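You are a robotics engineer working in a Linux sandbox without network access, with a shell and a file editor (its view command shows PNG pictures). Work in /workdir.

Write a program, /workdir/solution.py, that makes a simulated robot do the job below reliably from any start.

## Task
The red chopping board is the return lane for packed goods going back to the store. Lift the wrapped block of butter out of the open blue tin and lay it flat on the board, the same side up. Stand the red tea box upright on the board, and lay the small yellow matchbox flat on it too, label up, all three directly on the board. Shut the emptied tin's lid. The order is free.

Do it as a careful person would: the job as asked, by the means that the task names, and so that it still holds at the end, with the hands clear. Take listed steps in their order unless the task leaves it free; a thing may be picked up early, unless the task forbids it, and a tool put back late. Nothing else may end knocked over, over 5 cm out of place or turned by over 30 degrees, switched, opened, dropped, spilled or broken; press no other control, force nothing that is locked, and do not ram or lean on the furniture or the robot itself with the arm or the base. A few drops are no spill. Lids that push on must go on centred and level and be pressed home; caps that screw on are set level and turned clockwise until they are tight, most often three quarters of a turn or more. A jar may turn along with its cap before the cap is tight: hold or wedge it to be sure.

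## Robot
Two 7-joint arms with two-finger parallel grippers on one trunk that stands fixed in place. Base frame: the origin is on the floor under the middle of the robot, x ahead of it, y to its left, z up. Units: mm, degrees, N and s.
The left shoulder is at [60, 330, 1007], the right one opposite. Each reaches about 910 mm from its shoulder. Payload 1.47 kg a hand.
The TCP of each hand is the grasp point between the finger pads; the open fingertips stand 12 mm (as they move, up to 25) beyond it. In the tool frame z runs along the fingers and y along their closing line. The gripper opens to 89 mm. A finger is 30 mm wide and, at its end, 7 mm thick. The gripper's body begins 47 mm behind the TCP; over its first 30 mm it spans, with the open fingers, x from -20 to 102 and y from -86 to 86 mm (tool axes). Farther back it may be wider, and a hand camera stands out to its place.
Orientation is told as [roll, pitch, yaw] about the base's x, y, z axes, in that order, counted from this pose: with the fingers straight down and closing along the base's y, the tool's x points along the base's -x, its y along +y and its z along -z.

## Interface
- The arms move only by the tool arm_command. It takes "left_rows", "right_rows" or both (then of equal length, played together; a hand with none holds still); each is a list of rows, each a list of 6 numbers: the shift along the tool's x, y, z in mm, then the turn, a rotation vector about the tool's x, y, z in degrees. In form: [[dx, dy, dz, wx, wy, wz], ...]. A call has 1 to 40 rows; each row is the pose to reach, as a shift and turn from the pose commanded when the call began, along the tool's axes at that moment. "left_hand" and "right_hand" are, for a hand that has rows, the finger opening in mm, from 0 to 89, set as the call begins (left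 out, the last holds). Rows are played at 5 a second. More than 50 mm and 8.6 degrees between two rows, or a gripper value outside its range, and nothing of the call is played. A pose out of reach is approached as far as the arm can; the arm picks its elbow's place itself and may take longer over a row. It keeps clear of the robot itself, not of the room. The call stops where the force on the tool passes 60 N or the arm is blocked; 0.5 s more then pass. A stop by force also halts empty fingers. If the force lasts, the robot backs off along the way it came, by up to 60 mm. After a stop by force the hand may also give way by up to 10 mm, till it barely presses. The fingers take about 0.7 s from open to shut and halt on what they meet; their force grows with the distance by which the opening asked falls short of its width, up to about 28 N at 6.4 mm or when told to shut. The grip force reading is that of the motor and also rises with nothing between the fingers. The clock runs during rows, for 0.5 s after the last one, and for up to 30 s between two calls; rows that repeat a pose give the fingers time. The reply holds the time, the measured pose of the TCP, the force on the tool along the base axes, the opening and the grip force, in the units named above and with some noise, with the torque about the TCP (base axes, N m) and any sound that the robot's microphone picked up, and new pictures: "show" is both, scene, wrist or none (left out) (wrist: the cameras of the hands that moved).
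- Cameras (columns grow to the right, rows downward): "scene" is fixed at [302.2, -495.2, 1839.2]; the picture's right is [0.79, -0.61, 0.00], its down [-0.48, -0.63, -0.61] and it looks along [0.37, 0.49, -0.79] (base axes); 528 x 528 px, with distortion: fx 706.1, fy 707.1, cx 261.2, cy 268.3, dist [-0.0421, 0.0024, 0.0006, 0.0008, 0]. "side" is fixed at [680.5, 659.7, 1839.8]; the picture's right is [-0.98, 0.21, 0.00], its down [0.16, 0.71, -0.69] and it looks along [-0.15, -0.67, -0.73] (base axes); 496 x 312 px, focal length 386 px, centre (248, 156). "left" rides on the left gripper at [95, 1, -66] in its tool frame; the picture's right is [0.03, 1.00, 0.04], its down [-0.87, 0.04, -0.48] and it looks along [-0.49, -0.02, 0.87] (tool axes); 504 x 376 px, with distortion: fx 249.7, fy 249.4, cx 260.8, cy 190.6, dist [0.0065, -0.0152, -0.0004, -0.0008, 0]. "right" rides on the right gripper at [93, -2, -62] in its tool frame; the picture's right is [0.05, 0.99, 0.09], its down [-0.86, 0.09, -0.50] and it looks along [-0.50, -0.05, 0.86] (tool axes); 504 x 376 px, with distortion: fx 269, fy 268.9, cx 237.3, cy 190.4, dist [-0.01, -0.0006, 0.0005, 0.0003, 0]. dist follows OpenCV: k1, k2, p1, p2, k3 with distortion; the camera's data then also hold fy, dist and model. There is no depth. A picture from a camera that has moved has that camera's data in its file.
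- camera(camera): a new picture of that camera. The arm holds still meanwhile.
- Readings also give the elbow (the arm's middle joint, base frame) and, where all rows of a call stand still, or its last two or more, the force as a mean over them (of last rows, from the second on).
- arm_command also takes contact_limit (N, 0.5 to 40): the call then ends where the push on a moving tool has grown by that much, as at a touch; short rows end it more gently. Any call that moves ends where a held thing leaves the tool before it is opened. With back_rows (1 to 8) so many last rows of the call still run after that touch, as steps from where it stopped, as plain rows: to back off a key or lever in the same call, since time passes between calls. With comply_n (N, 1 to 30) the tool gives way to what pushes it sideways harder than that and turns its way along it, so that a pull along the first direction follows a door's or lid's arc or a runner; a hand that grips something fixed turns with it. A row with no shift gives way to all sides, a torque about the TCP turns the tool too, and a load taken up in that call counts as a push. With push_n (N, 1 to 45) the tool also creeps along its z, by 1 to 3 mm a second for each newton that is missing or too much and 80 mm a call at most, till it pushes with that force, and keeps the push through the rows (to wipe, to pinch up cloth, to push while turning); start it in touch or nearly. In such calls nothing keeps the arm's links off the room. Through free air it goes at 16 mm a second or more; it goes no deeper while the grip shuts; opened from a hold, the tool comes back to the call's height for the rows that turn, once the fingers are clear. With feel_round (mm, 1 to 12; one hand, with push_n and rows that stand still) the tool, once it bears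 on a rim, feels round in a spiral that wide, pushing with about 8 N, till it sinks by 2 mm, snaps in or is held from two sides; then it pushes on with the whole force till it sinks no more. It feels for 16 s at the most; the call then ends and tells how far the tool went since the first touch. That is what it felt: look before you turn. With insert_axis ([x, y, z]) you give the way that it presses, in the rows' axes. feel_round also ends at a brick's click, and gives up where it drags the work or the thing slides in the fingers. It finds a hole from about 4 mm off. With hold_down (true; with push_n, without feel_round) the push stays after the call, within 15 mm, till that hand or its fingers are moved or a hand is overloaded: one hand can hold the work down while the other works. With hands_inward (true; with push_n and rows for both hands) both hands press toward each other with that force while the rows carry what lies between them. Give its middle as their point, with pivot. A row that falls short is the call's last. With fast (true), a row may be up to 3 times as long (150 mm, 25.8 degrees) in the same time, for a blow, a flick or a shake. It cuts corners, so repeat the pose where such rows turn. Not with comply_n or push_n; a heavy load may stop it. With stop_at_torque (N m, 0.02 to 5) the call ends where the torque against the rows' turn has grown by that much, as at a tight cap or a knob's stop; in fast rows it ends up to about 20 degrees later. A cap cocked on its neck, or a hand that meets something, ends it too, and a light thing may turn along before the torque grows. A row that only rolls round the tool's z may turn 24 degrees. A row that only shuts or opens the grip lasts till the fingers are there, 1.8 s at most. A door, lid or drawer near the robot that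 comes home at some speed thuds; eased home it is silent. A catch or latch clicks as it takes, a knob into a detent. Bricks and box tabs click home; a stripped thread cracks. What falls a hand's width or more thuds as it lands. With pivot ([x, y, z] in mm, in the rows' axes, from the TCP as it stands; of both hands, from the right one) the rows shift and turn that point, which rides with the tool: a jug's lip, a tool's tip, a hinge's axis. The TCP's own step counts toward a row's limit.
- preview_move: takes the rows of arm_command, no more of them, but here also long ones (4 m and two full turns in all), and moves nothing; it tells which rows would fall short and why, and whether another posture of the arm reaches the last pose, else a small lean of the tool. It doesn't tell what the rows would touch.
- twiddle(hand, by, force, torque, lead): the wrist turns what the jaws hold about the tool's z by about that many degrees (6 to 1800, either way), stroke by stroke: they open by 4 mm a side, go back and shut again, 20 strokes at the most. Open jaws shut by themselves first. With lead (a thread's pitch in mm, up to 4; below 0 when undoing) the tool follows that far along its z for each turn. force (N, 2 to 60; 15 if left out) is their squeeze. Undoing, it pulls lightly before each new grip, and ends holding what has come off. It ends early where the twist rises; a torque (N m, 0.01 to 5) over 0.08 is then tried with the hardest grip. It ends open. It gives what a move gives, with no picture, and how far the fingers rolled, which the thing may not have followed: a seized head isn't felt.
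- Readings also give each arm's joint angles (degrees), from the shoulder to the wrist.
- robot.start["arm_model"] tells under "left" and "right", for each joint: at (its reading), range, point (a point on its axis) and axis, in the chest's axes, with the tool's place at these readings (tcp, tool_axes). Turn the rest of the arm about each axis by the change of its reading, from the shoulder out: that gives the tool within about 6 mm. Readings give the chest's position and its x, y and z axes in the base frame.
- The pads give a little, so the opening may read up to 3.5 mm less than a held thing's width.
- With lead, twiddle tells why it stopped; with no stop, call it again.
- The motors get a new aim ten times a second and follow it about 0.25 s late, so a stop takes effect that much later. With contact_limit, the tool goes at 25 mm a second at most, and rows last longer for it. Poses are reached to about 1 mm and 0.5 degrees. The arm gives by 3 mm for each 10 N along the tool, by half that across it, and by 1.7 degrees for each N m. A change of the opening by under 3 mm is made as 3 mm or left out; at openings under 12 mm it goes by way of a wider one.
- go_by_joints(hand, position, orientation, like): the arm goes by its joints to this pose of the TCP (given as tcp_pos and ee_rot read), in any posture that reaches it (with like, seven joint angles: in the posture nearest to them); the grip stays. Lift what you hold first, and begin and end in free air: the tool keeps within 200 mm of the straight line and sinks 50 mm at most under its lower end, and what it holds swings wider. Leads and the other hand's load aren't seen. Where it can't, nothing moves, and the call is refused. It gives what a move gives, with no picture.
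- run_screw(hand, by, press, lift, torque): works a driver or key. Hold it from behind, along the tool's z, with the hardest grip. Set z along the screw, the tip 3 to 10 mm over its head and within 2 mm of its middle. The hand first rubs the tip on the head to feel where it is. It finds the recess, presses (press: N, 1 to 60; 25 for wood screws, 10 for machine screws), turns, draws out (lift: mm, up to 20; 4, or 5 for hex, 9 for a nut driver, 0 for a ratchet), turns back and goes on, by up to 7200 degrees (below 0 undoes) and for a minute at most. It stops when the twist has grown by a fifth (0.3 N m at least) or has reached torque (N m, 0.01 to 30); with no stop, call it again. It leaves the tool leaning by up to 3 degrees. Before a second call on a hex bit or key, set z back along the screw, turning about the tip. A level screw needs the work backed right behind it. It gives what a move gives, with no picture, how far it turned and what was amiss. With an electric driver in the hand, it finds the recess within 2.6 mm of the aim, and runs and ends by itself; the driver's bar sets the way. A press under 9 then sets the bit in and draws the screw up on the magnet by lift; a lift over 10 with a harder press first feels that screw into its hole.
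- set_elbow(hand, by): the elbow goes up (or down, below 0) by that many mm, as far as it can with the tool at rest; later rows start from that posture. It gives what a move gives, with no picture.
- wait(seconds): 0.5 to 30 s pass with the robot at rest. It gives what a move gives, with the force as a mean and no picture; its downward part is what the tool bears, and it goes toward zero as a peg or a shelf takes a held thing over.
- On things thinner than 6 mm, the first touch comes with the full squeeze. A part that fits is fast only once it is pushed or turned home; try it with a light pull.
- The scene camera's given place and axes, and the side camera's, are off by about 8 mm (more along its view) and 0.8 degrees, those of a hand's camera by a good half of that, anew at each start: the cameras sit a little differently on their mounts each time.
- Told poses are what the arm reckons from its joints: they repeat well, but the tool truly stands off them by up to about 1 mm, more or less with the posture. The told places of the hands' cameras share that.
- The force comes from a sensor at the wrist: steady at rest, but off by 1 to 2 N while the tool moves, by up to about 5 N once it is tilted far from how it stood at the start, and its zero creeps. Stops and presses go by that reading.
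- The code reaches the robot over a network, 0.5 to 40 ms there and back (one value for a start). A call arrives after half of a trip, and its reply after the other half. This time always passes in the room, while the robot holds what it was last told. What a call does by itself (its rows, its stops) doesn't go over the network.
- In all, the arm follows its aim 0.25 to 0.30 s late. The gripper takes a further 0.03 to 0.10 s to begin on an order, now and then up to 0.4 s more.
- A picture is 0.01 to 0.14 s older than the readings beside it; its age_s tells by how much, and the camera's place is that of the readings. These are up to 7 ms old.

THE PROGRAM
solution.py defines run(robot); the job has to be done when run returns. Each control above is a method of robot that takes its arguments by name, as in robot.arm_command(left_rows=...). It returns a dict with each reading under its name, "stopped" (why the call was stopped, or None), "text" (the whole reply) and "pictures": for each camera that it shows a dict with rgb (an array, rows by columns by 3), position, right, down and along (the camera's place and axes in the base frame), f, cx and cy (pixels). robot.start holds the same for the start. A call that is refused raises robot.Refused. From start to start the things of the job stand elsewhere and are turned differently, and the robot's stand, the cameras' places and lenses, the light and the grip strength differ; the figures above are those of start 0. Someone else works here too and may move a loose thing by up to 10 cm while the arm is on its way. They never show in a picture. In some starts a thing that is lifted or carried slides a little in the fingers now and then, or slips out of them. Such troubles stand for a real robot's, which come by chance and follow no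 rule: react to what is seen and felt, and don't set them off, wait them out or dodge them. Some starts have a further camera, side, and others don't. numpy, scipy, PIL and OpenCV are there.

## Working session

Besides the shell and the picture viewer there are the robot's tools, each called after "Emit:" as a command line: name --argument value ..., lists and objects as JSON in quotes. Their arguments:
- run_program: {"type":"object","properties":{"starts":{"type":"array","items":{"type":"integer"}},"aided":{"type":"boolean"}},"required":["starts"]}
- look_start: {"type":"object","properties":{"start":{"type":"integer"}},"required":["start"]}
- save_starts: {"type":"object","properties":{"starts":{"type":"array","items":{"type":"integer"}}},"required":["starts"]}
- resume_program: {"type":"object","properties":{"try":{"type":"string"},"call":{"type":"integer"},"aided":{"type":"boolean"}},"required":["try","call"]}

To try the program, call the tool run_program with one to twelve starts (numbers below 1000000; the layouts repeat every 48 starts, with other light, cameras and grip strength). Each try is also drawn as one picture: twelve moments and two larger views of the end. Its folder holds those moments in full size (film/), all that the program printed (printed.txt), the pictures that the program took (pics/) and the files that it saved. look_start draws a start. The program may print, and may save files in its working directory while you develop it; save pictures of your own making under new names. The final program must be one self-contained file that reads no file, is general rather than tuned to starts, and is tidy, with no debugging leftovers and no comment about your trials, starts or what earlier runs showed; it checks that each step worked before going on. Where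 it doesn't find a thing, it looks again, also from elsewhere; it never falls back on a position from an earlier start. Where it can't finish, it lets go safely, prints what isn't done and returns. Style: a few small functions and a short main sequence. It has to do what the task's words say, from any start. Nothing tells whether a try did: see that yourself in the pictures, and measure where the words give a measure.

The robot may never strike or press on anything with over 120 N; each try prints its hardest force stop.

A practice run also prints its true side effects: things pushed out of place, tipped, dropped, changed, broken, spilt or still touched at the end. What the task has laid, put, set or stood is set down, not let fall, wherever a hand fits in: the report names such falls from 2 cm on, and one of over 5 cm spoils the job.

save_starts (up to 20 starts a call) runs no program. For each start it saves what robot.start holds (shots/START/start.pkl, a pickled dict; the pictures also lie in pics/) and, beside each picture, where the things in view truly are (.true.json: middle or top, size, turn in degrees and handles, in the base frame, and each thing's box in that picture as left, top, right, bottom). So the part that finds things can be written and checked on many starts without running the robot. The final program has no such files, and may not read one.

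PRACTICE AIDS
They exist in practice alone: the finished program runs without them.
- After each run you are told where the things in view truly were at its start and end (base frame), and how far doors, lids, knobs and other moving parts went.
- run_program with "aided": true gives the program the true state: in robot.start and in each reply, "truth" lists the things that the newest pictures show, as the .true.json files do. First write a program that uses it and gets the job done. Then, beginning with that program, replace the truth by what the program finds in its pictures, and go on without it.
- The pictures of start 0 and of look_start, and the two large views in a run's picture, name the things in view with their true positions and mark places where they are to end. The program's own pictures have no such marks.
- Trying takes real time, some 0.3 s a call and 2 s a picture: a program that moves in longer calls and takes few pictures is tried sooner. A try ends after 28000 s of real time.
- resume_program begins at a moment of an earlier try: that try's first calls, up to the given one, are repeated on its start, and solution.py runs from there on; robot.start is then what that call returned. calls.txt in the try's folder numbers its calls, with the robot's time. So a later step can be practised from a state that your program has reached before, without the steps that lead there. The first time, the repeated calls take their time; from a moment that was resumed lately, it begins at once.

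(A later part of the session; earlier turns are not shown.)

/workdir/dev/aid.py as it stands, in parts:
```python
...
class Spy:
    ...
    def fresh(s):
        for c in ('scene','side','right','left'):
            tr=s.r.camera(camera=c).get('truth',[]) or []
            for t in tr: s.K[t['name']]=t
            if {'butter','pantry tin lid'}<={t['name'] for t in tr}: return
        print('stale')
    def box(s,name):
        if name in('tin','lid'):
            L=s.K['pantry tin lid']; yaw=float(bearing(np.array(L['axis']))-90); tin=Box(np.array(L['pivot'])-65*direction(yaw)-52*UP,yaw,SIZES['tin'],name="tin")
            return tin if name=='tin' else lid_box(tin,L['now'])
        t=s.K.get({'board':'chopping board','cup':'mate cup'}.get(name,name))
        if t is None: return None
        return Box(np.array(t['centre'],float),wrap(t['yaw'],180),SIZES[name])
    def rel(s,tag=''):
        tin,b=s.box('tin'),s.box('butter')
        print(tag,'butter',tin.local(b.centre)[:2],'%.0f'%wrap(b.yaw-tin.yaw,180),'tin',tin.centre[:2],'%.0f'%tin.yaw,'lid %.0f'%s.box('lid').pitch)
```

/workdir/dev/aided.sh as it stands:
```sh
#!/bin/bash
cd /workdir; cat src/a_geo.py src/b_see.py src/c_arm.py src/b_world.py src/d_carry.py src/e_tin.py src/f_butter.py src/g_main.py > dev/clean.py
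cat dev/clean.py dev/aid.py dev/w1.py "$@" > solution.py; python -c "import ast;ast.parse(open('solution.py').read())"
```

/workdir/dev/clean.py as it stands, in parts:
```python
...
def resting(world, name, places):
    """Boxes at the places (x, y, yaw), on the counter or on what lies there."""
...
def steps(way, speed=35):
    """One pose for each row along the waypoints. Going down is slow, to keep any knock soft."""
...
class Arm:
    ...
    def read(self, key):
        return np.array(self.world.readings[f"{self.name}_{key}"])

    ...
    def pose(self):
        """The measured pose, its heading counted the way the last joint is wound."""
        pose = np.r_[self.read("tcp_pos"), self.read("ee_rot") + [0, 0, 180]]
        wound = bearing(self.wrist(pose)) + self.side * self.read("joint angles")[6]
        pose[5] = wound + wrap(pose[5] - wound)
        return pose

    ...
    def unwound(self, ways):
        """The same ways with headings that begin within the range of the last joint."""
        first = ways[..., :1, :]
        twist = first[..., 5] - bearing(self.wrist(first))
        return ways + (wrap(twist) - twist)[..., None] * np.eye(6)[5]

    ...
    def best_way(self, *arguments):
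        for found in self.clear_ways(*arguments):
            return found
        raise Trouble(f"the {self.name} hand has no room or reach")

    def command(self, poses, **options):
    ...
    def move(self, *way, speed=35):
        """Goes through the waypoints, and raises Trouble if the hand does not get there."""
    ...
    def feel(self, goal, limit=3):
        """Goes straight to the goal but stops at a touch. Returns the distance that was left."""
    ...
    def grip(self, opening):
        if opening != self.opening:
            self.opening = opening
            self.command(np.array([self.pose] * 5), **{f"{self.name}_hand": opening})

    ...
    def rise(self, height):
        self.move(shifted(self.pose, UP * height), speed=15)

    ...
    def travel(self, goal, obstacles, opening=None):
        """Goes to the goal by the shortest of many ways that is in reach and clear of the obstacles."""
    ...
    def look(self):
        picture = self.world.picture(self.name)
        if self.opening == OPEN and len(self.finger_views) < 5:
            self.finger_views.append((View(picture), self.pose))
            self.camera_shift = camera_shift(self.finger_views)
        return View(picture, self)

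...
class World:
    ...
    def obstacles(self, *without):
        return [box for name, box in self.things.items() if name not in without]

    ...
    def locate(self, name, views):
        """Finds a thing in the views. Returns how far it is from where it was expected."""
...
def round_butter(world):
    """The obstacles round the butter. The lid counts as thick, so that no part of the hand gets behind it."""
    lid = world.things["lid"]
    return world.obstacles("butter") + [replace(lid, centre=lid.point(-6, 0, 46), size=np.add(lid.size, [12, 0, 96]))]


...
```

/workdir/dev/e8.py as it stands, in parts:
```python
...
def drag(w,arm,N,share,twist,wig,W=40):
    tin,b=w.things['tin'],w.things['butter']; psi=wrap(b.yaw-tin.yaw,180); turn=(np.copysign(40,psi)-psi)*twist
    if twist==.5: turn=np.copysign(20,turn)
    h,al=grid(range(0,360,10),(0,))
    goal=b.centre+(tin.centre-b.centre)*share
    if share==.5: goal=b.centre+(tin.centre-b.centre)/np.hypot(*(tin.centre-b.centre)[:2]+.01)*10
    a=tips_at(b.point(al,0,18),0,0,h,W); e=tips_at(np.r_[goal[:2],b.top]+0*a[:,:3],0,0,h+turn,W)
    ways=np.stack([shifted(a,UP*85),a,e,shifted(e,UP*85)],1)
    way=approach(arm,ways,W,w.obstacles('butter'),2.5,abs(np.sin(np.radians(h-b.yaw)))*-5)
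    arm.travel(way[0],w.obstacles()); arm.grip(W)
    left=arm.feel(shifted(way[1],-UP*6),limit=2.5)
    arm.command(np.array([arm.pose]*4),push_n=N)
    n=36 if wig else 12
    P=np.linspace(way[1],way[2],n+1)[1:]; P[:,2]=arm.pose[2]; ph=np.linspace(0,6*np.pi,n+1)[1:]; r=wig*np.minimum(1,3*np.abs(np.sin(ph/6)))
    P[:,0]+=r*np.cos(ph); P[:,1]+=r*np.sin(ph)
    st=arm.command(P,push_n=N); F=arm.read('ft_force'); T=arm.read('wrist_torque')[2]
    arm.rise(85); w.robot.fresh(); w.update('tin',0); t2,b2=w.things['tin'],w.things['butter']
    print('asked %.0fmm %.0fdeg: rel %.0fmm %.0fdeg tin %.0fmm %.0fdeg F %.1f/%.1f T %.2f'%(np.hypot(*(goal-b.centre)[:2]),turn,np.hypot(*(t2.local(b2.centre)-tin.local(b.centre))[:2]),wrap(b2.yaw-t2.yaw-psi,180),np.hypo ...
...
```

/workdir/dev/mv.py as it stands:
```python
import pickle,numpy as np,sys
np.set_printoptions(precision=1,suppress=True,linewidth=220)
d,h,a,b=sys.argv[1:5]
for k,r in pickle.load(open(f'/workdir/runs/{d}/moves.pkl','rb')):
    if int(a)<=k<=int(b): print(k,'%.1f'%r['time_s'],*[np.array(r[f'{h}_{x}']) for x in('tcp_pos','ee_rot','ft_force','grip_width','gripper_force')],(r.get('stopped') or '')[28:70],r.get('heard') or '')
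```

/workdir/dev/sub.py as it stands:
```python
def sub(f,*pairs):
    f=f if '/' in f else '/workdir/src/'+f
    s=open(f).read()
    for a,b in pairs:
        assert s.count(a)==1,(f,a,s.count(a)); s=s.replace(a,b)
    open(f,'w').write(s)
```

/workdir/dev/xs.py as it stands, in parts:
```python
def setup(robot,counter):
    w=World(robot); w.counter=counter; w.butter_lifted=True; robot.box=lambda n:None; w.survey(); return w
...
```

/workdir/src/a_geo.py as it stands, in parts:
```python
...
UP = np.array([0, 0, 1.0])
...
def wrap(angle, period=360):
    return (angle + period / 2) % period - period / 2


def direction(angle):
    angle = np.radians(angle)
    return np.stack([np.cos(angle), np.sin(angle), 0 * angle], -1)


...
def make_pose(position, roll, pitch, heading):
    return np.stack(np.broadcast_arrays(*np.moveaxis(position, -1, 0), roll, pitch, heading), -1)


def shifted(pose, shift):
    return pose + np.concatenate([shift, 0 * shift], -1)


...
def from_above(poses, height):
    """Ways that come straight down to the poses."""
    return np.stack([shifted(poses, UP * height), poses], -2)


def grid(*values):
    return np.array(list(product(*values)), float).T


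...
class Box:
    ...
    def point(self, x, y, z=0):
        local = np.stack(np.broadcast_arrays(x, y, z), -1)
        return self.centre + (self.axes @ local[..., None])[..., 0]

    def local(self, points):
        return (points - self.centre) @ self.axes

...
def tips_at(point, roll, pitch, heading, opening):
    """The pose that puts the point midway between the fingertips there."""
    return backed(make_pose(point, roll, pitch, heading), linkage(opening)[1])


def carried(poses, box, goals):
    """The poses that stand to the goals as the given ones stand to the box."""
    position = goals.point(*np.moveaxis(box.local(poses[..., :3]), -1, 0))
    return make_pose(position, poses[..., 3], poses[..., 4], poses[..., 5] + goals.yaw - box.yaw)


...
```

```bash
cd /workdir && for f in x1 x2 x3 x3a x4 x5 x7; do echo "== $f"; head -c 1100 dev/$f.py; done; cat dev/off.py; sed -n 1,16p dev/t9.py | tail -6 | cut -c190-400
```

```text
== x1
def _run(robot):
    world=World(robot)
    if attempt(world,World.survey) and attempt(world,touch_board):
        for n in('tea box','matchbox'): attempt(world,bring_to_board,n)
        arm=tin_arm(world)
        for _ in range(4):
            inspect_tin(world,arm)
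            if pull_needed(world,arm)>20: pull_tin(world,arm)
            elif world.things['lid'].pitch<96: open_lid(world,arm)
            else: break
== x2
def _run(spy):
    w=World(spy); arm=w.arms[1]; arm.opening=0; p=arm.pose
    def g(o):
        arm.grip(o); w.readings=spy.wait(seconds=1); print(o,arm.read('grip_width'),arm.read('gripper_force'),arm.read('mean force'),end=' | ')
    for o in (52,50,50,48):
        g(58); g(o)
        try:
            for k in range(3): arm.rise(6); w.picture('right'); print('up',spy.K['butter']['centre'][2],spy.K['butter']['tilt'],arm.read('ft_force')[2],end=' ')
        except Trouble as e: print('lost',end=' ')
        arm.feel(p); arm.grip(62); arm.feel(p); print()
    for o in (50,47,44,47,50,53): g(o)
    arm.grip(62)
== x3
def bwidth(robot,h):
    p=robot.camera(camera=h)['pictures'][h]; im=np.float32(p['rgb'])
    g=im[215:250,:,1].mean(0); lo,hi=np.median(g[150:165]),np.median(g[225:260]); 
    return np.clip(((g[160:325]-lo)/(hi-lo)-0.2)/0.6,0,1).sum()
def series(arm,n=4):
    o=''
    for i in range(n):
        o+=' %.1f/%.1f'%(arm.read('grip_width'),arm.read('gripper_force'))+('!' if arm.world.readings.get('stopped') else '')
        arm.world.readings=arm.robot.wait(seconds=0.5)
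    return o
def _run(robot):
    w=World(robot); arm=w.arms[0]; arm.opening=77; p0=arm.pose
    w0=bwidth(robot,'left'); print('px',w0)
    for seq in SEQS:
        for o in seq:
            arm.opening=o; arm.command(np.array([p0]),left_hand=o); t=series(arm); o<57 and print(o,t)
        arm.command(steps([p0,shifted(p0,UP*12)],6)); print('  lift',series(arm,3),arm.read('ft_force'))
        arm.command(steps([arm.pose,p0],6)); arm.grip(77); robot.wait(seconds=2)
        print('  width %.1f'%(54*bwidth(robot,'left')/w0))
== x3a
SEQS=[(52.5,58)*5+(52.5,),(52.5,66)*5+(52.5,),(52,58)*5+(52,),(52,66)*5+(52,)]
== x4
def one(arm,o,poses):
    t=arm.world.readings['time_s']; arm.opening=o; arm.command(np.array(poses),**{arm.name+'_hand':o})
    s='%.1fs %.1f/%.1f'%(arm.world.readings['time_s']-t,arm.read('grip_width'),arm.read('gripper_force'))+('!' if arm.world.readings.get('stopped') else '')
    for _ in range(2):
        arm.world.readings=arm.robot.wait(seconds=0.5); s+='>%.1f/%.1f'%(arm.read('grip_width'),arm.read('gripper_force'))
    return s
def _run(robot):
    w=World(robot); arm=w.arms[0]; arm.opening=77; p0=arm.pose; r=w.arms[1]
    print('free'); 
    for i in range(8): print('  ',one(r,58,[r.pose]),' | ',one(r,52,[r.pose]))
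    w0=bwidth(robot,'left')
    print('moving')
    for i in range(14): one(arm,58,[p0]); print('  ',one(arm,52.5,[shifted(p0,UP*1.5)]))
    arm.grip(77); robot.wait(seconds=2); print('  width %.1f'%(54*bwidth(robot,'left')/w0))
    print('still')
    for i in range(14): one(arm,58,[p0]); print('  ',one(arm,52.5,[arm.pose]))
    arm.grip(77); robot.wait(seconds=2); print('  width %.1f'%(54*bwidth(robot,'left')/w0))
== x5
def _run(robot):
    w=World(robot); arm=w.arms[1]; arm.opening=76; ims=[]
    def shot():
        ims.append(np.array(robot.camera(camera='right')['pictures']['right']['rgb'])[...,::-1]); robot.rel(); print(arm.pose,arm.read('ft_force'),arm.read('wrist_torque')*100,arm.read('grip_width'),arm.read('gripper_force'),robot.K['butter']['tilt'])
    robot.fresh(); shot(); p=arm.pose; q=np.array([667.9,-216.3,949,0,6.6,p[5]])
    for t in (0.5,1):
        arm.move(p+(q-p)*t,speed=4); shot()
    arm.grip(56); shot()
    cv2.imwrite('m.png',np.vstack([np.hstack(ims[:2]),np.hstack(ims[2:])]))
== x7
def _run(robot):
    w=World(robot); arm=w.arms[0]; p0=arm.pose
    def go(o,n=5,poses=None,**k):
        arm.opening=o; arm.command(np.array([arm.pose]*n if poses is None else poses),left_hand=o,**k); return '!' if w.readings['stopped'] else ''
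    def test(label,start,o,N=10,**k):
        out=[]
        for i in range(N):
            go(70,3)
            if start!=70: go(start,3)
            s=go(o,**k); a=arm.read('gripper_force'); w.readings=robot.wait(seconds=0.6); b=arm.read('gripper_force')
            out.append('%s%s%.1f/%.1f'%(s,'(%.0f)'%a if abs(a-b)>1.5 else '',arm.read('grip_width'),b))
        print(label,start,o,*out,flush=True)
    test('',57,51); test('',70,51); test('',54,51); test('',57,53); test('',57,49); test('',54,49); test('',89,49,n=8); test('',57,47)
    test('comply',57,51,comply_n=2); go(77)
import os; os.environ["OMP_NUM_THREADS"]=os.environ["OPENBLAS_NUM_THREADS"]="1"
import sys,time,multiprocessing as mp; sys.path.insert(0,'/workdir/dev')
from truth import *
src=''.join(open('/workdir/src/'+f).read() for f in ('a_geo.py','b_see.py','c_arm.py','b_world.py','d_carry.py','e_tin.py','f_butter.py','g_main.py'))
open('/tmp/all.py','w').write(src)
exec(compile(src,'/tmp/all.py','exec')); exec(open('/workdir/dev/aid.py').read())
cv2.setNumThreads(1)
def say(*a): pass
class FArm(Arm):
    pose=None
    def command(s,poses,**o):
        s.pose=poses[-1].copy(); s.world.rows+=len(poses)
    def feel(s,goal,limit=3):
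        d=20 if s.load is not None else 0
        s.pose=shifted(goal,UP*d); return d
    def read(s,k): return {'grip_width':s.opening+2,'gripper_force':10,'ft_force':np.zeros(3)}[k]
    def look(s): return None
    def raise_elbow(s): pass
    def grip_force(s): return 11
def mkworld(s):
    class R: pass
    r=R(); r.start=load(s); r.Refused=KeyError; r.start['truth']=list(truth(s).values()); spy=Spy(r); w=World(spy)
    for n in ('board','tin','lid','butter','tea box','matchbox','cup'):
        if spy.box(n) is not None: w.things[n]=spy.box(n)
    b=w.things['board']; b.yaw=w.things['tin'].yaw+wrap(b.yaw-w.things['tin'].yaw,180)
    w.counter=b.centre[2]-6; w.rows=0; poses=[a.pose for a in w.arms]
    w.arms=[FArm(w,'left'),FArm(w,'right')]
    for a,p in zip(w.arms,poses): a.pose=p
    w.locate=lambda *a:0; w.views=[View(p) for p in r.start['pictures'].values()]; w.locate_all(); w.views=[]
    return w
se 'o' if E[i,0,2]>17.5 else 'D',*wrap(E[i,0,3:])))
```

```bash
cd /workdir && cat dev/xs.py && cat > dev/x11.py <<'E'
def _run(robot):
    w=setup(robot); arm=w.arms[1]; arm.opening=1; arm.grip(0)
    def shot(tag):
        p=arm.pose; tin=robot.box('tin')
        arm.move(make_pose(tin.centre+140*UP-55*direction(tin.yaw),0,34,tin.yaw)); robot.camera(camera='right'); robot.rel(tag)
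    arm.rise(20); shot('start')
    for N,pitch in ((3,0),(5,0),(7,0)):
        tin,b=robot.box('tin'),robot.box('butter'); h=tin.yaw+180
        loc=tin.local(b.centre); loc[:2]=np.clip(loc[:2],[-20,-12],[20,12])
        a=arm.unwound(tips_at(tin.point(loc[0],loc[1],loc[2]+18),0,pitch,h,0)[None])[0]
        arm.move(shifted(make_pose(a[:3],0,10,h-90*np.sign(a[5])*0-(h-a[5])),110*UP-30*direction(tin.yaw)),shifted(a,85*UP)); print('left',arm.feel(shifted(a,-5*UP),limit=2),arm.read('ft_force'))
        arm.command(np.array([arm.pose]*6),push_n=N); print(arm.read('ft_force'))
        arm.command(steps([arm.pose,shifted(arm.pose,-22*direction(tin.yaw+30))],2),push_n=N); print(arm.read('ft_force'),w.readings['stopped'])
        arm.rise(110); arm.move(shifted(arm.pose,-30*direction(tin.yaw))); shot('N=%d'%N)
E
dev/aided.sh dev/xs.py dev/x11.py; python dev/mv.py 074_start66 right 387 394
```

```text
def setup(robot,counter):
    w=World(robot); w.counter=counter; w.butter_lifted=True; robot.box=lambda n:None; w.survey(); return w
ims=[]
def shot(w,hand,cam='scene',z=80,size=190):
    robot=w.robot; p=robot.camera(camera=cam)['pictures'][cam]; c=View(p).project(w.things['tin'].point(0,0,z)); u,v=int(c.real),int(c.imag)
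    a=cv2.resize(cv2.getRectSubPix(np.array(p['rgb'])[...,::-1].copy(),(size,size),(u,v)),(380,380),interpolation=cv2.INTER_CUBIC)
    b=cv2.resize(np.array(robot.camera(camera=hand)['pictures'][hand]['rgb'])[...,::-1],(380,284)); ims.append(np.vstack([a,b])); cv2.imwrite('m.png',np.hstack(ims))
387 906.6 [ 664.2 -220.8  952.9] [-21.1   0.   -8. ] [ 0.6  0.2 -0.1] 0.0 22.9  
388 907.4 [ 664.3 -221.8  952.9] [-21.   0.  -8.] [ 0.9  0.5 -0.5] 0.0 22.7  
389 909.3 [ 664.8 -222.1 1037.1] [-21.   0.  -8.] [ 0.9  0.8 -0.1] 0.0 22.3  
390 914.7 [ 589.  -210.9 1065.1] [  -7.7   22.1 -130.3] [-0.5  0.2 -1.3] 0.0 22.5  
391 918.0 [ 614.7 -175.1 1082.2] [  0.3  34.  162. ] [-0.2  1.1 -2.6] 0.0 22.8  
392 920.1 [ 614.7 -175.4 1082.2] [  0.3  34.1 162. ] [-0.2  1.  -2.4] 88.9 0.1  
394 923.6 [ 431.  -350.5 1239.8] [   0.1   44.9 -164.9] [-1.1  1.2 -3.3] 88.9 0.1  
```

```bash
cd /workdir && cat > dev/x11.py <<'E'
def _run(robot):
    w=World(robot); arm=w.arms[1]; arm.opening=89; look=arm.pose
    def shot(tag):
        arm.move(look); robot.fresh(); robot.rel(tag)
    shot('start'); arm.grip(0)
    for N,pitch in ((3,0),(5,0),(7,0)):
        tin,b=robot.box('tin'),robot.box('butter'); h=tin.yaw+180
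        for n in('tin','lid','butter'): w.things[n]=robot.box(n)
        loc=tin.local(b.centre); loc[:2]=np.clip(loc[:2],[-20,-12],[20,12])
        a=arm.unwound(tips_at(tin.point(loc[0],loc[1],loc[2]+18),0,pitch,h,0)[None])[0]
        arm.travel(shifted(a,85*UP),w.obstacles()); print('left',arm.feel(shifted(a,-5*UP),limit=2),arm.read('ft_force'))
        arm.command(np.array([arm.pose]*6),push_n=N); print(arm.read('ft_force'))
        arm.command(steps([arm.pose,shifted(arm.pose,-22*direction(tin.yaw+30))],2),push_n=N); print(arm.read('ft_force'),w.readings['stopped'],arm.pose-a)
        arm.rise(85); arm.travel(look,w.obstacles()); shot('N=%d'%N)
E
dev/aided.sh dev/x11.py
```

```text
(no output)
```

Emit:
resume_program --try "074_start66" --call 392 --aided true

```text
start 66: the program crashed; ended at 921 s after 5 calls; force stops 0; side effects: tea box tipped; biscuit tin was pushed out of place; butter was dragged, not carried; picture: runs/075_start66/film.png
truly, at the start (base frame, mm): butter middle [735.0, -210.0, 914.0], turned 86.0 degrees; chopping board middle [783.0, 133.0, 898.0], turned -174.0 degrees; tea box middle [565.0, -123.0, 952.0], turned -39.0 degrees; matchbox middle [499.0, 327.0, 900.0], turned 119.0 degrees; pantry tin lid middle [786.0, -237.0, 1059.0], turned to 79.9 degrees (shut 0.0, open 105.0)
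truly, at the end (base frame, mm): 
truly, parts that move: pantry tin lid turns from 0 (shut) to 105 (open) degrees: 79.9 at the start, 79.9 to 102.2 on the way, 102.2 at the end; gas cooker oven knob turns from 0 (shut) to 210 (open) degrees: 0 at the start, 0 to 0 on the way, 0 at the end; gas cooker small ring knob turns from 0 (shut) to 160 (open) degrees: 0 at the start, 0 to 0 on the way, 0 at the end
stale
t=921 calls 1
Traceback (most recent call last):
  File "solution.py", line 1348, in run
    try: _run(spy)
         ~~~~^^^^^
  File "solution.py", line 1354, in _run
    shot('start'); arm.grip(0)
    ~~~~^^^^^^^^^
  File "solution.py", line 1353, in shot
    arm.move(look); robot.fresh(); robot.rel(tag)
                                   ~~~~~~~~~^^^^^
  File "solution.py", line 1307, in rel
    tin,b=s.box('tin'),s.box('butter')
          ~~~~~^^^^^^^
  File "solution.py", line 1301, in box
    L=s.K['pantry tin lid']; yaw=float(bearing(np.array(L['axis']))-90); tin=Box(np.array(L['pivot'])-65*direction(yaw)-52*UP,yaw,SIZES['tin'],name="tin")
      ~~~^^^^^^^^^^^^^^^^^^
KeyError: 'pantry tin lid'
```

```bash
cd /workdir && cat > dev/xt.py <<'E'
def over_tin(robot,i):
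    w=World(robot); arm=w.arms[i]; robot.box=lambda n:None; p=arm.pose; yaw=wrap(p[5]); w.counter=p[2]-190; w.things['counter'].centre[2]=w.counter-500
    w.things['tin']=resting(w,'tin',np.r_[(p[:3]+55*direction(yaw))[:2],yaw]); w.things['board']=resting(w,'board',np.r_[w.things['tin'].point(130,350)[:2],yaw])
    def see(tag):
        v=[arm.look()]; w.things.pop('butter',0); w.locate('tin',v); w.locate('butter',v); t,b=w.things['tin'],w.things['butter']
        print(tag,'butter',t.local(b.centre)[:2],'%.0f'%wrap(b.yaw-t.yaw,180),'tin',t.centre[:2],'%.0f'%t.yaw,flush=True)
    return w,arm,see
E
python - <<'E'
import sys; sys.path.insert(0,'dev')
from sub import sub
sub('dev/x11.py',("w=World(robot); arm=w.arms[1]; arm.opening=89;","w,arm,see=over_tin(robot,1);"),("arm.move(look); robot.fresh(); robot.rel(tag)","arm.move(look); arm.grip(89); see(tag); arm.grip(0)"),
("robot.box('tin'),robot.box('butter')","w.things['tin'],w.things['butter']"),("        for n in('tin','lid','butter'): w.things[n]=robot.box(n)\n",""))
E
dev/aided.sh dev/xt.py dev/x11.py
```

```text
(no output)
```

Emit:
resume_program --try "074_start66" --call 392

```text
start 66: the program ran to its end; ended at 1023 s after 42 calls; force stops 0; side effects: tea box tipped; biscuit tin was pushed out of place; butter was dragged, not carried; picture: runs/076_start66/film.png
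truly, at the start (base frame, mm): butter middle [735.0, -210.0, 914.0], turned 86.0 degrees; chopping board middle [783.0, 133.0, 898.0], turned -174.0 degrees; tea box middle [565.0, -123.0, 952.0], turned -39.0 degrees; matchbox middle [499.0, 327.0, 900.0], turned 119.0 degrees; pantry tin lid middle [786.0, -237.0, 1059.0], turned to 79.9 degrees (shut 0.0, open 105.0)
truly, at the end (base frame, mm): 
truly, parts that move: pantry tin lid turns from 0 (shut) to 105 (open) degrees: 79.9 at the start, 79.9 to 105 on the way, 105 at the end; matchbox tray slides from 0 (shut) to 38 (open) mm: 0 at the start, 0 to 0 on the way, 0 at the end
start butter [33.3 21.1] -90 tin [ 667.4 -191.2] -18
left 5.763754881940657 [-0.2  0.5  0.3]
[-1.   0.2  2.4]
[1.3 0.6 3.5] None [-20.2  -4.1  -0.2   0.4  -0.1   0.1]
N=3 butter [14.6 11.2] -90 tin [ 668.2 -191.3] -18
left 5.742196104062142 [0.  0.4 0.1]
[-1.9 -0.2  4.9]
[2.5 0.4 4.9] None [-20.   -3.9  -0.2   0.1  -0.3  -0. ]
N=5 butter [-4.2  1.1] -90 tin [ 668.5 -191.3] -18
left 5.555861491653502 [ 0.1  0.9 -0.7]
[-2.7  0.1  6.3]
[3.2 1.5 7.4] None [-18.5  -3.6  -0.6   0.2  -0.5  -0.3]
N=7 butter [-19.1  -7.4] -90 tin [ 666.9 -191.5] -18
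t=1023 calls 42
```

```bash
cd /workdir && cat > dev/x12.py <<'E'
def _run(robot):
    w,arm,see=over_tin(robot,HAND); look=arm.pose
    def shot(tag):
        arm.move(look); arm.grip(89); see(tag)
    shot('start')
    for N,o,turn in PLAN:
        tin,b=w.things['tin'],w.things['butter']; arm.grip(o)
        goal=replace(b,centre=np.r_[tin.centre[:2],b.centre[2]],yaw=b.yaw+turn)
        x,y,h=grid(range(-21,22,3),range(-21,22,3),[s+t for s in(90,270) for t in range(-30,31,10)])
        a=tips_at(b.point(x,y,18),0,0,b.yaw+h,o); e=carried(a,b,goal)
        c,i,way=arm.best_way(np.stack([shifted(a,85*UP),a,e,shifted(e,85*UP)],1),o,round_butter(w),2,np.hypot(x,y)+abs(wrap(h-90,180))/3)
        arm.travel(way[0],w.obstacles()); l=arm.feel(shifted(way[1],-5*UP),limit=2)
        arm.command(np.array([arm.pose]*6),push_n=N); f=arm.read('ft_force')
        arm.command(steps([arm.pose,*np.linspace(arm.pose,arm.pose+way[2]-way[1],21)[1:]],5),push_n=N); print('   ',x[i],y[i],h[i],'%.1f'%l,f,arm.read('ft_force'),arm.read('wrist_torque')*1000,w.readings['stopped'],arm.pose-way[2])
        arm.rise(85); arm.travel(look,w.obstacles()); shot('N=%d o=%d turn %d'%(N,o,turn))
HAND=1
PLAN=[(3,0,0),(3,40,30),(5,40,30),(3,50,30),(5,50,30),(5,30,-30),(5,0,-30)]
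E
dev/aided.sh dev/xt.py dev/x12.py
```

```text
(no output)
```

Emit:
resume_program --try "074_start66" --call 392

```text
start 66: the program crashed; ended at 923 s after 3 calls; force stops 0; side effects: tea box tipped; biscuit tin was pushed out of place; butter was dragged, not carried; picture: runs/077_start66/film.png
truly, at the start (base frame, mm): butter middle [735.0, -210.0, 914.0], turned 86.0 degrees; chopping board middle [783.0, 133.0, 898.0], turned -174.0 degrees; tea box middle [565.0, -123.0, 952.0], turned -39.0 degrees; matchbox middle [499.0, 327.0, 900.0], turned 119.0 degrees; pantry tin lid middle [786.0, -237.0, 1059.0], turned to 79.9 degrees (shut 0.0, open 105.0)
truly, at the end (base frame, mm): 
truly, parts that move: pantry tin lid turns from 0 (shut) to 105 (open) degrees: 79.9 at the start, 79.9 to 79.9 on the way, 79.9 at the end
start butter [33.3 21.1] -90 tin [ 667.4 -191.2] -18
t=924 calls 3
Traceback (most recent call last):
  File "solution.py", line 1348, in run
    try: _run(spy)
         ~~~~^^^^^
  File "solution.py", line 1367, in _run
    c,i,way=arm.best_way(np.stack([shifted(a,85*UP),a,e,shifted(e,85*UP)],1),o,round_butter(w),2,np.hypot(x,y)+abs(wrap(h-90,180))/3)
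            ~~~~~~~~~~~~^^^^^^^^^^^^^^^^^^^^^^^^^^^^^^^^^^^^^^^^^^^^^^^^^^^^^^^^^^^^^^^^^^^^^^^^^^^^^^^^^^^^^^^^^^^^^^^^^^^^^^^^^^^^^
  File "solution.py", line 453, in best_way
    raise Trouble(f"the {self.name} hand has no room or reach")
<run_path>.Trouble: the right hand has no room or reach
```

```bash
cd /workdir && python - <<'E'
import sys; sys.path.insert(0,'dev')
from sub import sub
sub('dev/x12.py',("[s+t for s in(90,270) for t in range(-30,31,10)]","range(0,360,10)"),
("        c,i,way=arm.best_way(","        try: c,i,way=arm.best_way("),("        arm.travel(way[0],w.obstacles()); l=","        except Trouble: print('none'); continue\n        arm.travel(way[0],w.obstacles()); l="),
("PLAN=[(3,0,0),(3,40,30),(5,40,30),(3,50,30),(5,50,30),(5,30,-30),(5,0,-30)]","PLAN=[(3,0,0),(3,36,30),(5,36,30),(3,50,30),(5,50,30),(5,24,-30),(5,0,-30)]"))
E
dev/aided.sh dev/xt.py dev/x12.py
```

```text
(no output)
```

Emit:
resume_program --try "074_start66" --call 392

```text
start 66: the program ran to its end; ended at 1155 s after 93 calls; force stops 0; side effects: tea box tipped; biscuit tin was pushed out of place; butter was dragged, not carried; picture: runs/078_start66/film.png
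truly, at the start (base frame, mm): butter middle [735.0, -210.0, 914.0], turned 86.0 degrees; chopping board middle [783.0, 133.0, 898.0], turned -174.0 degrees; tea box middle [565.0, -123.0, 952.0], turned -39.0 degrees; matchbox middle [499.0, 327.0, 900.0], turned 119.0 degrees; pantry tin lid middle [786.0, -237.0, 1059.0], turned to 79.9 degrees (shut 0.0, open 105.0)
truly, at the end (base frame, mm): 
truly, parts that move: pantry tin lid turns from 0 (shut) to 105 (open) degrees: 79.9 at the start, 79.9 to 102.7 on the way, 102.7 at the end; matchbox tray slides from 0 (shut) to 38 (open) mm: 0 at the start, 0 to 0 on the way, 0 at the end
start butter [33.3 21.1] -90 tin [ 667.4 -191.2] -18
    -12.0 21.0 50.0 5.7 [-1.5  0.   3. ] [1.  1.1 2.9] [-60. -30. -10.] None [ 1.3  0.1  0.   0.4 -0.1 -0.1]
N=3 o=0 turn 0 butter [1.8 0.9] -90 tin [ 667.3 -191.4] -18
    0.0 0.0 240.0 5.9 [-0.5  0.3  3.1] [0.  0.7 3.4] [-20.  50. -50.] None [-0.2  0.5  0.5  0.  -0.1  0. ]
N=3 o=36 turn 30 butter [2.2 0.8] -89 tin [ 667.4 -191.3] -18
    0.0 0.0 240.0 6.0 [-1.2  0.6  4.6] [-2.1  1.1  5.7] [-100.  130.  -80.] None [ 0.8 -0.2 -0.3  0.  -0.1 -0.2]
N=5 o=36 turn 30 butter [4.7 0.1] -88 tin [ 667.7 -191.2] -18
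    0.0 0.0 60.0 5.8 [-0.9  0.3  3.4] [-0.3  0.7  3. ] [-120.   40.  -50.] None [ 0.4  0.   0.5  0.  -0.1 -0.1]
N=3 o=50 turn 30 butter [ 5.3 -0.2] -87 tin [ 667.7 -191.3] -18
    0.0 0.0 240.0 5.9 [-1.1  0.5  4.7] [-1.8 -0.1  5.9] [ -80.  110. -100.] None [ 0.8  0.2 -0.   0.  -0.1 -0.2]
N=5 o=50 turn 30 butter [ 5.4 -0. ] -87 tin [ 667.6 -191.4] -18
    0.0 0.0 90.0 5.9 [-1.5  1.2  4.5] [ 0.9 -0.7  4.4] [-50.  50.  50.] None [ 1.5 -1.5 -0.   0.  -0.4  0.5]
N=5 o=24 turn -30 butter [ 3.6 -0.2] -88 tin [ 667.5 -191.5] -18
    0.0 0.0 90.0 5.6 [-1.7 -0.2  5.2] [0.5 0.3 4.7] [-70.  50.  20.] None [ 0.5 -0.7 -0.3  0.2 -0.2  0.1]
N=5 o=0 turn -30 butter [3.2 0. ] -88 tin [ 668.  -191.1] -18
t=1155 calls 93
```

```bash
cd /workdir && cat > dev/x13.py <<'E'
def _run(robot):
    w,arm,see=over_tin(robot,int(robot.start['right_tcp_pos'][2]<robot.start['left_tcp_pos'][2])); look=arm.pose
    def shot(tag):
        arm.move(look); arm.grip(89); see(tag)
    shot('start'); first=None
    for N,o,rate,rad in PLAN:
        tin,b=w.things['tin'],w.things['butter']; arm.grip(o); rel=wrap(b.yaw-tin.yaw,180); first=rel if first is None else first
        aim=38*np.sign(first); turn=wrap((aim if abs(rel-aim)>12 else first)-rel,180)
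        goal=replace(b,centre=np.r_[tin.centre[:2],b.centre[2]],yaw=b.yaw+turn)
        x,y,h=grid(range(-21,22,3),range(-21,22,3),range(0,360,10))
        a=tips_at(b.point(x,y,18),0,0,b.yaw+h,o); e=carried(a,b,goal)
        try: c,i,way=arm.best_way(np.stack([shifted(a,85*UP),a,e,shifted(e,85*UP)],1),o,round_butter(w),rad+1,np.hypot(x,y)+abs(wrap(h-90,180))/5)
        except Trouble: print('none'); continue
        arm.travel(way[0],w.obstacles()); l=arm.feel(shifted(way[1],-5*UP),limit=2)
        arm.command(np.array([arm.pose]*6),push_n=N); f=arm.read('ft_force')
        laps=int(abs(turn)/rate/(6.28*rad))+1; P=np.linspace(way[1],way[2],12*laps+1); P=shifted(P,rad*direction(30.*np.arange(len(P)))); P=np.r_[P,[way[2]]]; F=[]
        for k in range(0,len(P),36):
            Q=P[k:k+36]; Q[:,2]=arm.pose[2]; arm.command(Q,push_n=N); F.append(arm.read('ft_force'))
        print('   ',x[i],y[i],h[i],'%.1f'%l,laps,*F,w.readings['stopped'],arm.pose-way[2])
        arm.rise(85); arm.travel(look,w.obstacles()); shot('N=%.1f o=%d rate %.1f turn %d'%(N,o,rate,turn))
PLAN=[(3,24,0.3,5),(3,24,0.6,5),(3,0,0.3,5),(4,30,0.3,4)]
E
dev/aided.sh dev/xt.py dev/x13.py; for d in 074_start59 074_start66 074_start79 074_start78 063_start81 060_start51 063_start77 063_start82 074_start53 074_start50 060_start57; do n=$(grep -m1 open_lid runs/$d/trace.txt | awk '{print $NF}'); echo -n "$d:$(awk -v n=$n '$1>n && $4=="camera"{print $1-1; exit}' runs/$d/calls.txt) "; done
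```

```text
074_start59:83 074_start66:234 074_start79:77 074_start78:79 063_start81:78 060_start51:88 063_start77:124 063_start82:84 074_start53:83 074_start50:78 060_start57:90 
```

Emit:
resume_program --try "074_start66" --call 234

```text
start 66: the program ran to its end; ended at 639 s after 55 calls; force stops 0; side effects: tea box tipped; biscuit tin was pushed out of place; butter was dragged, not carried; picture: runs/079_start66/film.png
truly, at the start (base frame, mm): butter middle [735.0, -210.0, 914.0], turned 86.0 degrees; chopping board middle [783.0, 133.0, 898.0], turned -174.0 degrees; tea box middle [565.0, -123.0, 952.0], turned -39.0 degrees; matchbox middle [499.0, 327.0, 900.0], turned 119.0 degrees; pantry tin lid middle [786.0, -237.0, 1059.0], turned to 79.9 degrees (shut 0.0, open 105.0)
truly, at the end (base frame, mm): butter middle [661.0, -199.0, 914.0], turned 114.0 degrees; chopping board middle [787.0, 136.0, 898.0], turned -174.0 degrees; tea box middle [578.0, 83.0, 933.0], turned -35.0 degrees; matchbox middle [778.0, 135.0, 912.0], turned -24.0 degrees; pantry tin lid middle [740.0, -223.0, 1058.0], turned to 102.4 degrees (shut 0.0, open 105.0); pantry tin middle [662.0, -198.0, 942.0], turned -108.0 degrees; thermos flask middle [899.0, -275.0, 1030.0], turned -135.0 degrees; mate cup middle [581.0, 416.0, 940.0], turned -146.0 degrees; matchbox tray middle [778.0, 135.0, 910.0], slid to 0.0 (shut 0.0, open 38.0); storage jar middle [942.0, -402.0, 956.0], turned -159.0 degrees; glass bowl middle [985.0, -28.0, 943.0], turned -109.0 degrees; straw tin middle [1031.0, -213.0, 992.0], turned -154.0 degrees; highball middle [848.0, -255.0, 1425.0], turned -98.0 degrees; kettle lid middle [632.0, 695.0, 1042.0], turned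 -180.0 degrees
truly, parts that move: pantry tin lid turns from 0 (shut) to 105 (open) degrees: 79.9 at the start, 79.9 to 102.4 on the way, 102.4 at the end; gas cooker oven knob turns from 0 (shut) to 210 (open) degrees: 0 at the start, 0 to 0 on the way, 0 at the end; gas cooker small ring knob turns from 0 (shut) to 160 (open) degrees: 0 at the start, 0 to 0 on the way, 0 at the end; matchbox tray slides from 0 (shut) to 38 (open) mm: 0 at the start, 0 to 0 on the way, 0 at the end
start butter [-0.5 10.8] -76 tin [ 660.5 -197.5] -18
    0.0 0.0 210.0 6.4 5 [-0.7 -0.7  2.9] [ 1.7 -0.1  2.6] None [ 0.7  0.4  1.   0.  -0.1  0.2]
N=3.0 o=24 rate 0.3 turn 38 butter [-4.7  5.3] -51 tin [ 660.8 -197.7] -18
    0.0 0.0 210.0 6.2 1 [ 1.3 -0.6  2.6] None [ 0.1 -0.6  0.8  0.  -0.1  0. ]
N=3.0 o=24 rate 0.6 turn 12 butter [-1.8 -0.9] -45 tin [ 660.8 -198.4] -18
    0.0 0.0 320.0 5.7 4 [-1.8 -0.9  3.8] [ 1.4 -0.2  2.1] None [ 0.3  0.5  0.6  0.1 -0.3  0. ]
N=3.0 o=0 rate 0.3 turn -30 butter [-4.8  0.8] -60 tin [ 662.1 -198.3] -18
    0.0 0.0 210.0 6.0 3 [-2.1 -0.8  4.1] [ 1.7 -0.4  3.5] None [ 1.4 -0.3  0.5  0.  -0.2  0.2]
N=4.0 o=30 rate 0.3 turn 21 butter [-1.2 -0.6] -48 tin [ 662.9 -198.7] -18
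t=639 calls 55
```

Emit:
resume_program --try "074_start59" --call 83

```text
start 59: the program crashed; ended at 314 s after 42 calls; force stops 0; side effects: biscuit tin was pushed out of place; butter was dragged, not carried; picture: runs/080_start59/film.png
truly, at the start (base frame, mm): butter middle [717.0, -239.0, 918.0], turned -110.0 degrees; chopping board middle [818.0, 81.0, 902.0], turned 173.0 degrees; tea box middle [573.0, 65.0, 956.0], turned 86.0 degrees; matchbox middle [562.0, 355.0, 904.0], turned -165.0 degrees; pantry tin lid middle [797.0, -248.0, 1064.0], turned to 87.4 degrees (shut 0.0, open 105.0)
truly, at the end (base frame, mm): butter middle [673.0, -224.0, 918.0], turned -169.0 degrees; chopping board middle [819.0, 81.0, 902.0], turned 173.0 degrees; tea box middle [808.0, 204.0, 968.0], turned 174.0 degrees; matchbox middle [778.0, 72.0, 916.0], turned 174.0 degrees; pantry tin lid middle [714.0, -313.0, 1062.0], turned to 102.0 degrees (shut 0.0, open 105.0); pantry tin middle [687.0, -236.0, 946.0], turned -161.0 degrees; thermos flask middle [948.0, -295.0, 1034.0], turned -135.0 degrees; lid middle [948.0, -295.0, 1178.0], turned -135.0 degrees; matchbox tray middle [778.0, 72.0, 914.0], slid to 0.0 (shut 0.0, open 38.0); mate cup middle [683.0, 408.0, 944.0], turned -136.0 degrees
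truly, parts that move: pantry tin lid turns from 0 (shut) to 105 (open) degrees: 87.4 at the start, 87.4 to 102 on the way, 102 at the end; matchbox tray slides from 0 (shut) to 38 (open) mm: 0 at the start, 0 to 0 on the way, 0 at the end; gas cooker oven knob turns from 0 (shut) to 210 (open) degrees: 0 at the start, 0 to 0 on the way, 0 at the end; gas cooker small ring knob turns from 0 (shut) to 160 (open) degrees: 0 at the start, 0 to 0 on the way, 0 at the end; gas cooker third ring knob turns from 0 (shut) to 160 (open) degrees: 0 at the start, 0 to 0 on the way, 0 at the end
start butter [-17.1  -7.8] 82 tin [ 654.5 -216.4] -12
    0.0 0.0 90.0 3.3 5 [ 0.  -0.9  2.5] [ 0.7 -0.3  4. ] None [ 0.4  0.7 -3.6 -0.1  0.  -0.3]
N=3.0 o=24 rate 0.3 turn -44 butter [-16.7  -9. ] 81 tin [ 676.5 -220.9] -27
    0.0 0.0 90.0 3.0 3 [-0.7 -0.7  3.5] [ 0.6 -0.5  2.3] None [ 0.7  0.1 -4.3  0.   0.  -0.5]
N=3.0 o=24 rate 0.6 turn -43 butter [3.  6.2] 67 tin [ 670.2 -222.8] -36
    -6.0 3.0 90.0 2.1 4 [-0.6 -0.8  3.1] [ 0.8 -0.4  2.2] None [ 1.3  0.4 -4.3  0.1  0.   0.3]
t=314 calls 42
Traceback (most recent call last):
  File "solution.py", line 1348, in run
    try: _run(spy)
         ~~~~^^^^^
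  File "solution.py", line 1376, in _run
    arm.rise(85); arm.travel(look,w.obstacles()); shot('N=%.1f o=%d rate %.1f turn %d'%(N,o,rate,turn))
                                                  ~~~~^^^^^^^^^^^^^^^^^^^^^^^^^^^^^^^^^^^^^^^^^^^^^^^^^
  File "solution.py", line 1360, in shot
    arm.move(look); arm.grip(89); see(tag)
                                  ~~~^^^^^
  File "solution.py", line 1354, in see
    v=[arm.look()]; w.things.pop('butter',0); w.locate('tin',v); w.locate('butter',v); t,b=w.things['tin'],w.things['butter']
                                              ~~~~~~~~^^^^^^^^^
  File "solution.py", line 1315, in _locate
    try: d=_loc(s,name,views)
           ~~~~^^^^^^^^^^^^^^
  File "solution.py", line 602, in locate
    raise Trouble(f"the {name} is not to be seen")
<run_path>.Trouble: the tin is not to be seen
```

```bash
cd /workdir && cat > dev/x14.py <<'E'
def stir_butter(world, arm, force, O=36, AX=4, AY=8, DPL=8):
    tin, butter = world.things["tin"], world.things["butter"]
    angle = wrap(butter.yaw - tin.yaw, 180)
    turn = 1.2 * (np.copysign(38, angle) - angle)
    phases = np.arange(0, 360 * (abs(turn) // DPL + 1) + 1, 36)
    x, y, _ = direction(phases).T * [[AX], [AY], [0]]
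    loops = tips_at(tin.point(x, y, butter.top - tin.centre[2]), 0, 0, turn * phases / phases[-1], O)
    share, heading = grid((1, 0.8, 0.6, 0.4), range(0, 360, 15))
    touch = tips_at(butter.point(0, 0, 19) + (1 - share[:, None]) * (tin.centre - butter.centre) * [1, 1, 0], 0, 0, heading, O)
    ways = np.concatenate([from_above(touch, 85), loops + heading[:, None, None] * np.eye(6)[5]], 1)
    c,i,way = arm.best_way(ways, O, round_butter(world), 3, abs(wrap(heading - arm.pose[5])) / 20 - 50 * share)
    arm.travel(way[0], world.obstacles(), O); f0=arm.read('ft_force')[2]
    l=arm.feel(way[1])
    arm.command(np.array([arm.pose] * 5), push_n=force); F=[]
    poses=steps(way[1:],6)
    for part in np.array_split(poses, len(poses) // 40 + 1):
        part[:, 2] = arm.pose[2]
        arm.command(part, push_n=force); F.append(arm.read('ft_force')[2])
    print('   share',share[i],'h %.0f turn %.0f left %.1f rows %d f0 %.1f'%(wrap(heading[i]-tin.yaw),turn,l,len(poses),f0),*F,'dz %.1f'%(arm.pose-way[-1])[2],world.readings['stopped'] or '',end=' -> ')
    arm.rise(85)
def _run(robot):
    w,arm,see=over_tin(robot,int(robot.start['right_tcp_pos'][2]<robot.start['left_tcp_pos'][2])); look=arm.pose
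    see('start')
    for N in (3,4,5):
        stir_butter(w,arm,N); arm.travel(look,w.obstacles(),89); see('')
        if abs(abs(wrap(w.things['butter'].yaw-w.things['tin'].yaw,180))-38)<5 or abs(wrap(w.things['tin'].yaw-look[5]))>12: break
E
dev/aided.sh dev/xt.py dev/x14.py
```

```text
(no output)
```

Emit:
resume_program --try "074_start79" --call 77

```text
start 79: the program ran to its end; ended at 224 s after 14 calls; force stops 0; side effects: butter was dragged, not carried; picture: runs/081_start79/film.png
truly, at the start (base frame, mm): butter middle [374.0, -629.0, 921.0], turned -147.0 degrees; chopping board middle [665.0, -450.0, 905.0], turned 122.0 degrees; tea box middle [360.0, -454.0, 959.0], turned -72.0 degrees; matchbox middle [546.0, -174.0, 907.0], turned 10.0 degrees; pantry tin lid middle [412.0, -694.0, 1066.0], turned to 79.7 degrees (shut 0.0, open 105.0); pantry tin middle [381.0, -647.0, 949.0], turned -146.0 degrees; matchbox tray middle [546.0, -174.0, 905.0], slid to 0.0 (shut 0.0, open 38.0)
truly, at the end (base frame, mm): butter middle [341.0, -600.0, 921.0], turned 177.0 degrees; chopping board middle [665.0, -450.0, 905.0], turned 122.0 degrees; tea box middle [752.0, -363.0, 971.0], turned -58.0 degrees; matchbox middle [630.0, -420.0, 919.0], turned -13.0 degrees; pantry tin lid middle [379.0, -696.0, 1065.0], turned to 102.4 degrees (shut 0.0, open 105.0); pantry tin middle [358.0, -617.0, 949.0], turned -165.0 degrees; matchbox tray middle [630.0, -420.0, 917.0], slid to 0.0 (shut 0.0, open 38.0); thermos flask middle [470.0, -888.0, 1037.0], turned 173.0 degrees; lid middle [342.0, -964.0, 1023.0], turned 172.0 degrees; highball middle [439.0, -760.0, 1432.0], turned -144.0 degrees; glass bowl middle [698.0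, -703.0, 950.0], turned -155.0 degrees; storage jar middle [342.0, -964.0, 963.0], turned 172.0 degrees
truly, parts that move: pantry tin lid turns from 0 (shut) to 105 (open) degrees: 79.7 at the start, 79.7 to 102.4 on the way, 102.4 at the end; matchbox tray slides from 0 (shut) to 38 (open) mm: 0 at the start, 0 to 0 on the way, 0 at the end; gas cooker oven knob turns from 0 (shut) to 210 (open) degrees: -0 at the start, -0 to -0 on the way, -0 at the end
start butter [-19.1   4.4] 89 tin [ 340.7 -587.4] -56
   share 1.0 h -169 turn -61 left 0.7 rows 84 f0 0.0 3.7 3.0 2.8 dz -1.3  ->  butter [-20.3 -12. ] 73 tin [ 358.1 -616.4] -75
t=224 calls 14
```

Emit:
resume_program --try "074_start78" --call 79

```text
start 78: the program ran to its end; ended at 298 s after 37 calls; force stops 0; side effects: biscuit tin was pushed out of place; butter was dragged, not carried; picture: runs/082_start78/film.png
truly, at the start (base frame, mm): butter middle [756.0, -269.0, 922.0], turned 9.0 degrees; chopping board middle [793.0, 55.0, 906.0], turned -179.0 degrees; tea box middle [581.0, 5.0, 960.0], turned 105.0 degrees; matchbox middle [551.0, 216.0, 908.0], turned -127.0 degrees; pantry tin lid middle [830.0, -282.0, 1067.0], turned to 96.5 degrees (shut 0.0, open 105.0); matchbox tray middle [551.0, 216.0, 905.0], slid to 0.0 (shut 0.0, open 38.0)
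truly, at the end (base frame, mm): butter middle [669.0, -273.0, 922.0], turned 8.0 degrees; chopping board middle [793.0, 55.0, 906.0], turned -179.0 degrees; tea box middle [759.0, 172.0, 972.0], turned -179.0 degrees; matchbox middle [745.0, 37.0, 920.0], turned -179.0 degrees; pantry tin lid middle [746.0, -279.0, 1066.0], turned to 101.7 degrees (shut 0.0, open 105.0); pantry tin middle [665.0, -275.0, 950.0], turned -93.0 degrees; mate cup middle [637.0, 365.0, 947.0], turned -120.0 degrees; kettle lid middle [621.0, 599.0, 1050.0], turned 157.0 degrees; matchbox tray middle [745.0, 37.0, 917.0], slid to 0.0 (shut 0.0, open 38.0); thermos flask middle [1001.0, -360.0, 1037.0], turned -157.0 degrees; stove kettle middle [636.0, 621.0, 1019.0], turned -123.0 degrees; straw tin lid middle [1030.0, -260.0, 1106.0], turned -118.0 degrees; straw tin middle [1030.0, -260.0, 1000.0], turned -118.0 degrees; highball middle [863.0, -322.0, 1432.0], turned -95.0 degrees; gas cooker oven knob middle [407.0, 517.0, 834.0], turned to -0.0 degrees (shut 0.0, open 210.0); glass bowl middle [987.0, -88.0, 950.0], turned -106.0 degrees
truly, parts that move: pantry tin lid turns from 0 (shut) to 105 (open) degrees: 96.5 at the start, 96.5 to 101.7 on the way, 101.7 at the end; matchbox tray slides from 0 (shut) to 38 (open) mm: 0 at the start, 0 to 0 on the way, 0 at the end; gas cooker oven knob turns from 0 (shut) to 210 (open) degrees: -0 at the start, -0 to -0 on the way, -0 at the end; gas cooker small ring knob turns from 0 (shut) to 160 (open) degrees: -0 at the start, -0 to -0 on the way, -0 at the end
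start butter [-0.5 10.1] 11 tin [ 665.2 -273.9] -3
   share 1.0 h 138 turn 32 left 0.7 rows 52 f0 -0.1 3.8 3.4 dz -1.3  ->  butter [0.7 8.5] 11 tin [ 665. -274.] -3
   share 1.0 h 138 turn 32 left 0.6 rows 52 f0 0.0 5.0 4.1 dz -1.1  ->  butter [4.3 1.7] 12 tin [ 665.1 -274.1] -3
   share 1.0 h 138 turn 32 left 0.4 rows 41 f0 0.1 5.3 5.7 dz -1.2  ->  butter [3.9 2.1] 11 tin [ 665.1 -273.9] -3
t=298 calls 37
```

Emit:
resume_program --try "063_start81" --call 78

```text
start 81: the program ran to its end; ended at 256 s after 27 calls; force stops 0; side effects: biscuit tin was pushed out of place; butter was dragged, not carried; picture: runs/083_start81/film.png
truly, at the start (base frame, mm): butter middle [728.0, -135.0, 920.0], turned 0.0 degrees; chopping board middle [677.0, 252.0, 904.0], turned -7.0 degrees; tea box middle [590.0, -48.0, 958.0], turned -96.0 degrees; matchbox middle [445.0, 466.0, 906.0], turned 122.0 degrees; pantry tin lid middle [795.0, -138.0, 1066.0], turned to 85.0 degrees (shut 0.0, open 105.0)
truly, at the end (base frame, mm): butter middle [673.0, -165.0, 920.0], turned -22.0 degrees; chopping board middle [678.0, 252.0, 904.0], turned -7.0 degrees; tea box middle [666.0, 375.0, 970.0], turned -7.0 degrees; matchbox middle [633.0, 242.0, 918.0], turned 83.0 degrees; pantry tin lid middle [756.0, -197.0, 1063.0], turned to 104.1 degrees (shut 0.0, open 105.0); pantry tin middle [674.0, -180.0, 948.0], turned -102.0 degrees; thermos flask middle [940.0, -210.0, 1036.0], turned -155.0 degrees; mate cup middle [525.0, 533.0, 946.0], turned -146.0 degrees; lid middle [940.0, -210.0, 1180.0], turned -155.0 degrees; coffee cup middle [786.0, 354.0, 1393.0], turned -143.0 degrees; matchbox tray middle [633.0, 242.0, 916.0], slid to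 0.0 (shut 0.0, open 38.0); lid middle [956.0, -336.0, 1022.0], turned -91.0 degrees; storage jar middle [956.0, -336.0, 962.0], turned -91.0 degrees; highball middle [846.0, -176.0, 1431.0], turned -91.0 degrees
truly, parts that move: pantry tin lid turns from 0 (shut) to 105 (open) degrees: 85 at the start, 84.9 to 104.1 on the way, 104.1 at the end; matchbox tray slides from 0 (shut) to 38 (open) mm: 0 at the start, 0 to 0 on the way, 0 at the end; gas cooker oven knob turns from 0 (shut) to 210 (open) degrees: 0 at the start, 0 to 0 on the way, 0 at the end; gas cooker small ring knob turns from 0 (shut) to 160 (open) degrees: 0 at the start, 0 to 0 on the way, 0 at the end; gas cooker third ring knob turns from 0 (shut) to 160 (open) degrees: 0 at the start, 0 to 0 on the way, 0 at the end
start butter [-3.9 13.6] -10 tin [ 642.6 -162.8] 10
   share 1.0 h -130 turn -34 left 1.2 rows 53 f0 -0.3 3.4 2.9 dz 1.3  ->  butter [-1.8 14.3] -10 tin [ 658.4 -160.9] 4
   share 0.8 h 161 turn -34 left 0.8 rows 53 f0 -0.3 5.1 3.7 dz 1.7  ->  butter [-5.2 14.5] -10 tin [ 676.3 -178.6] -11
t=256 calls 27
```

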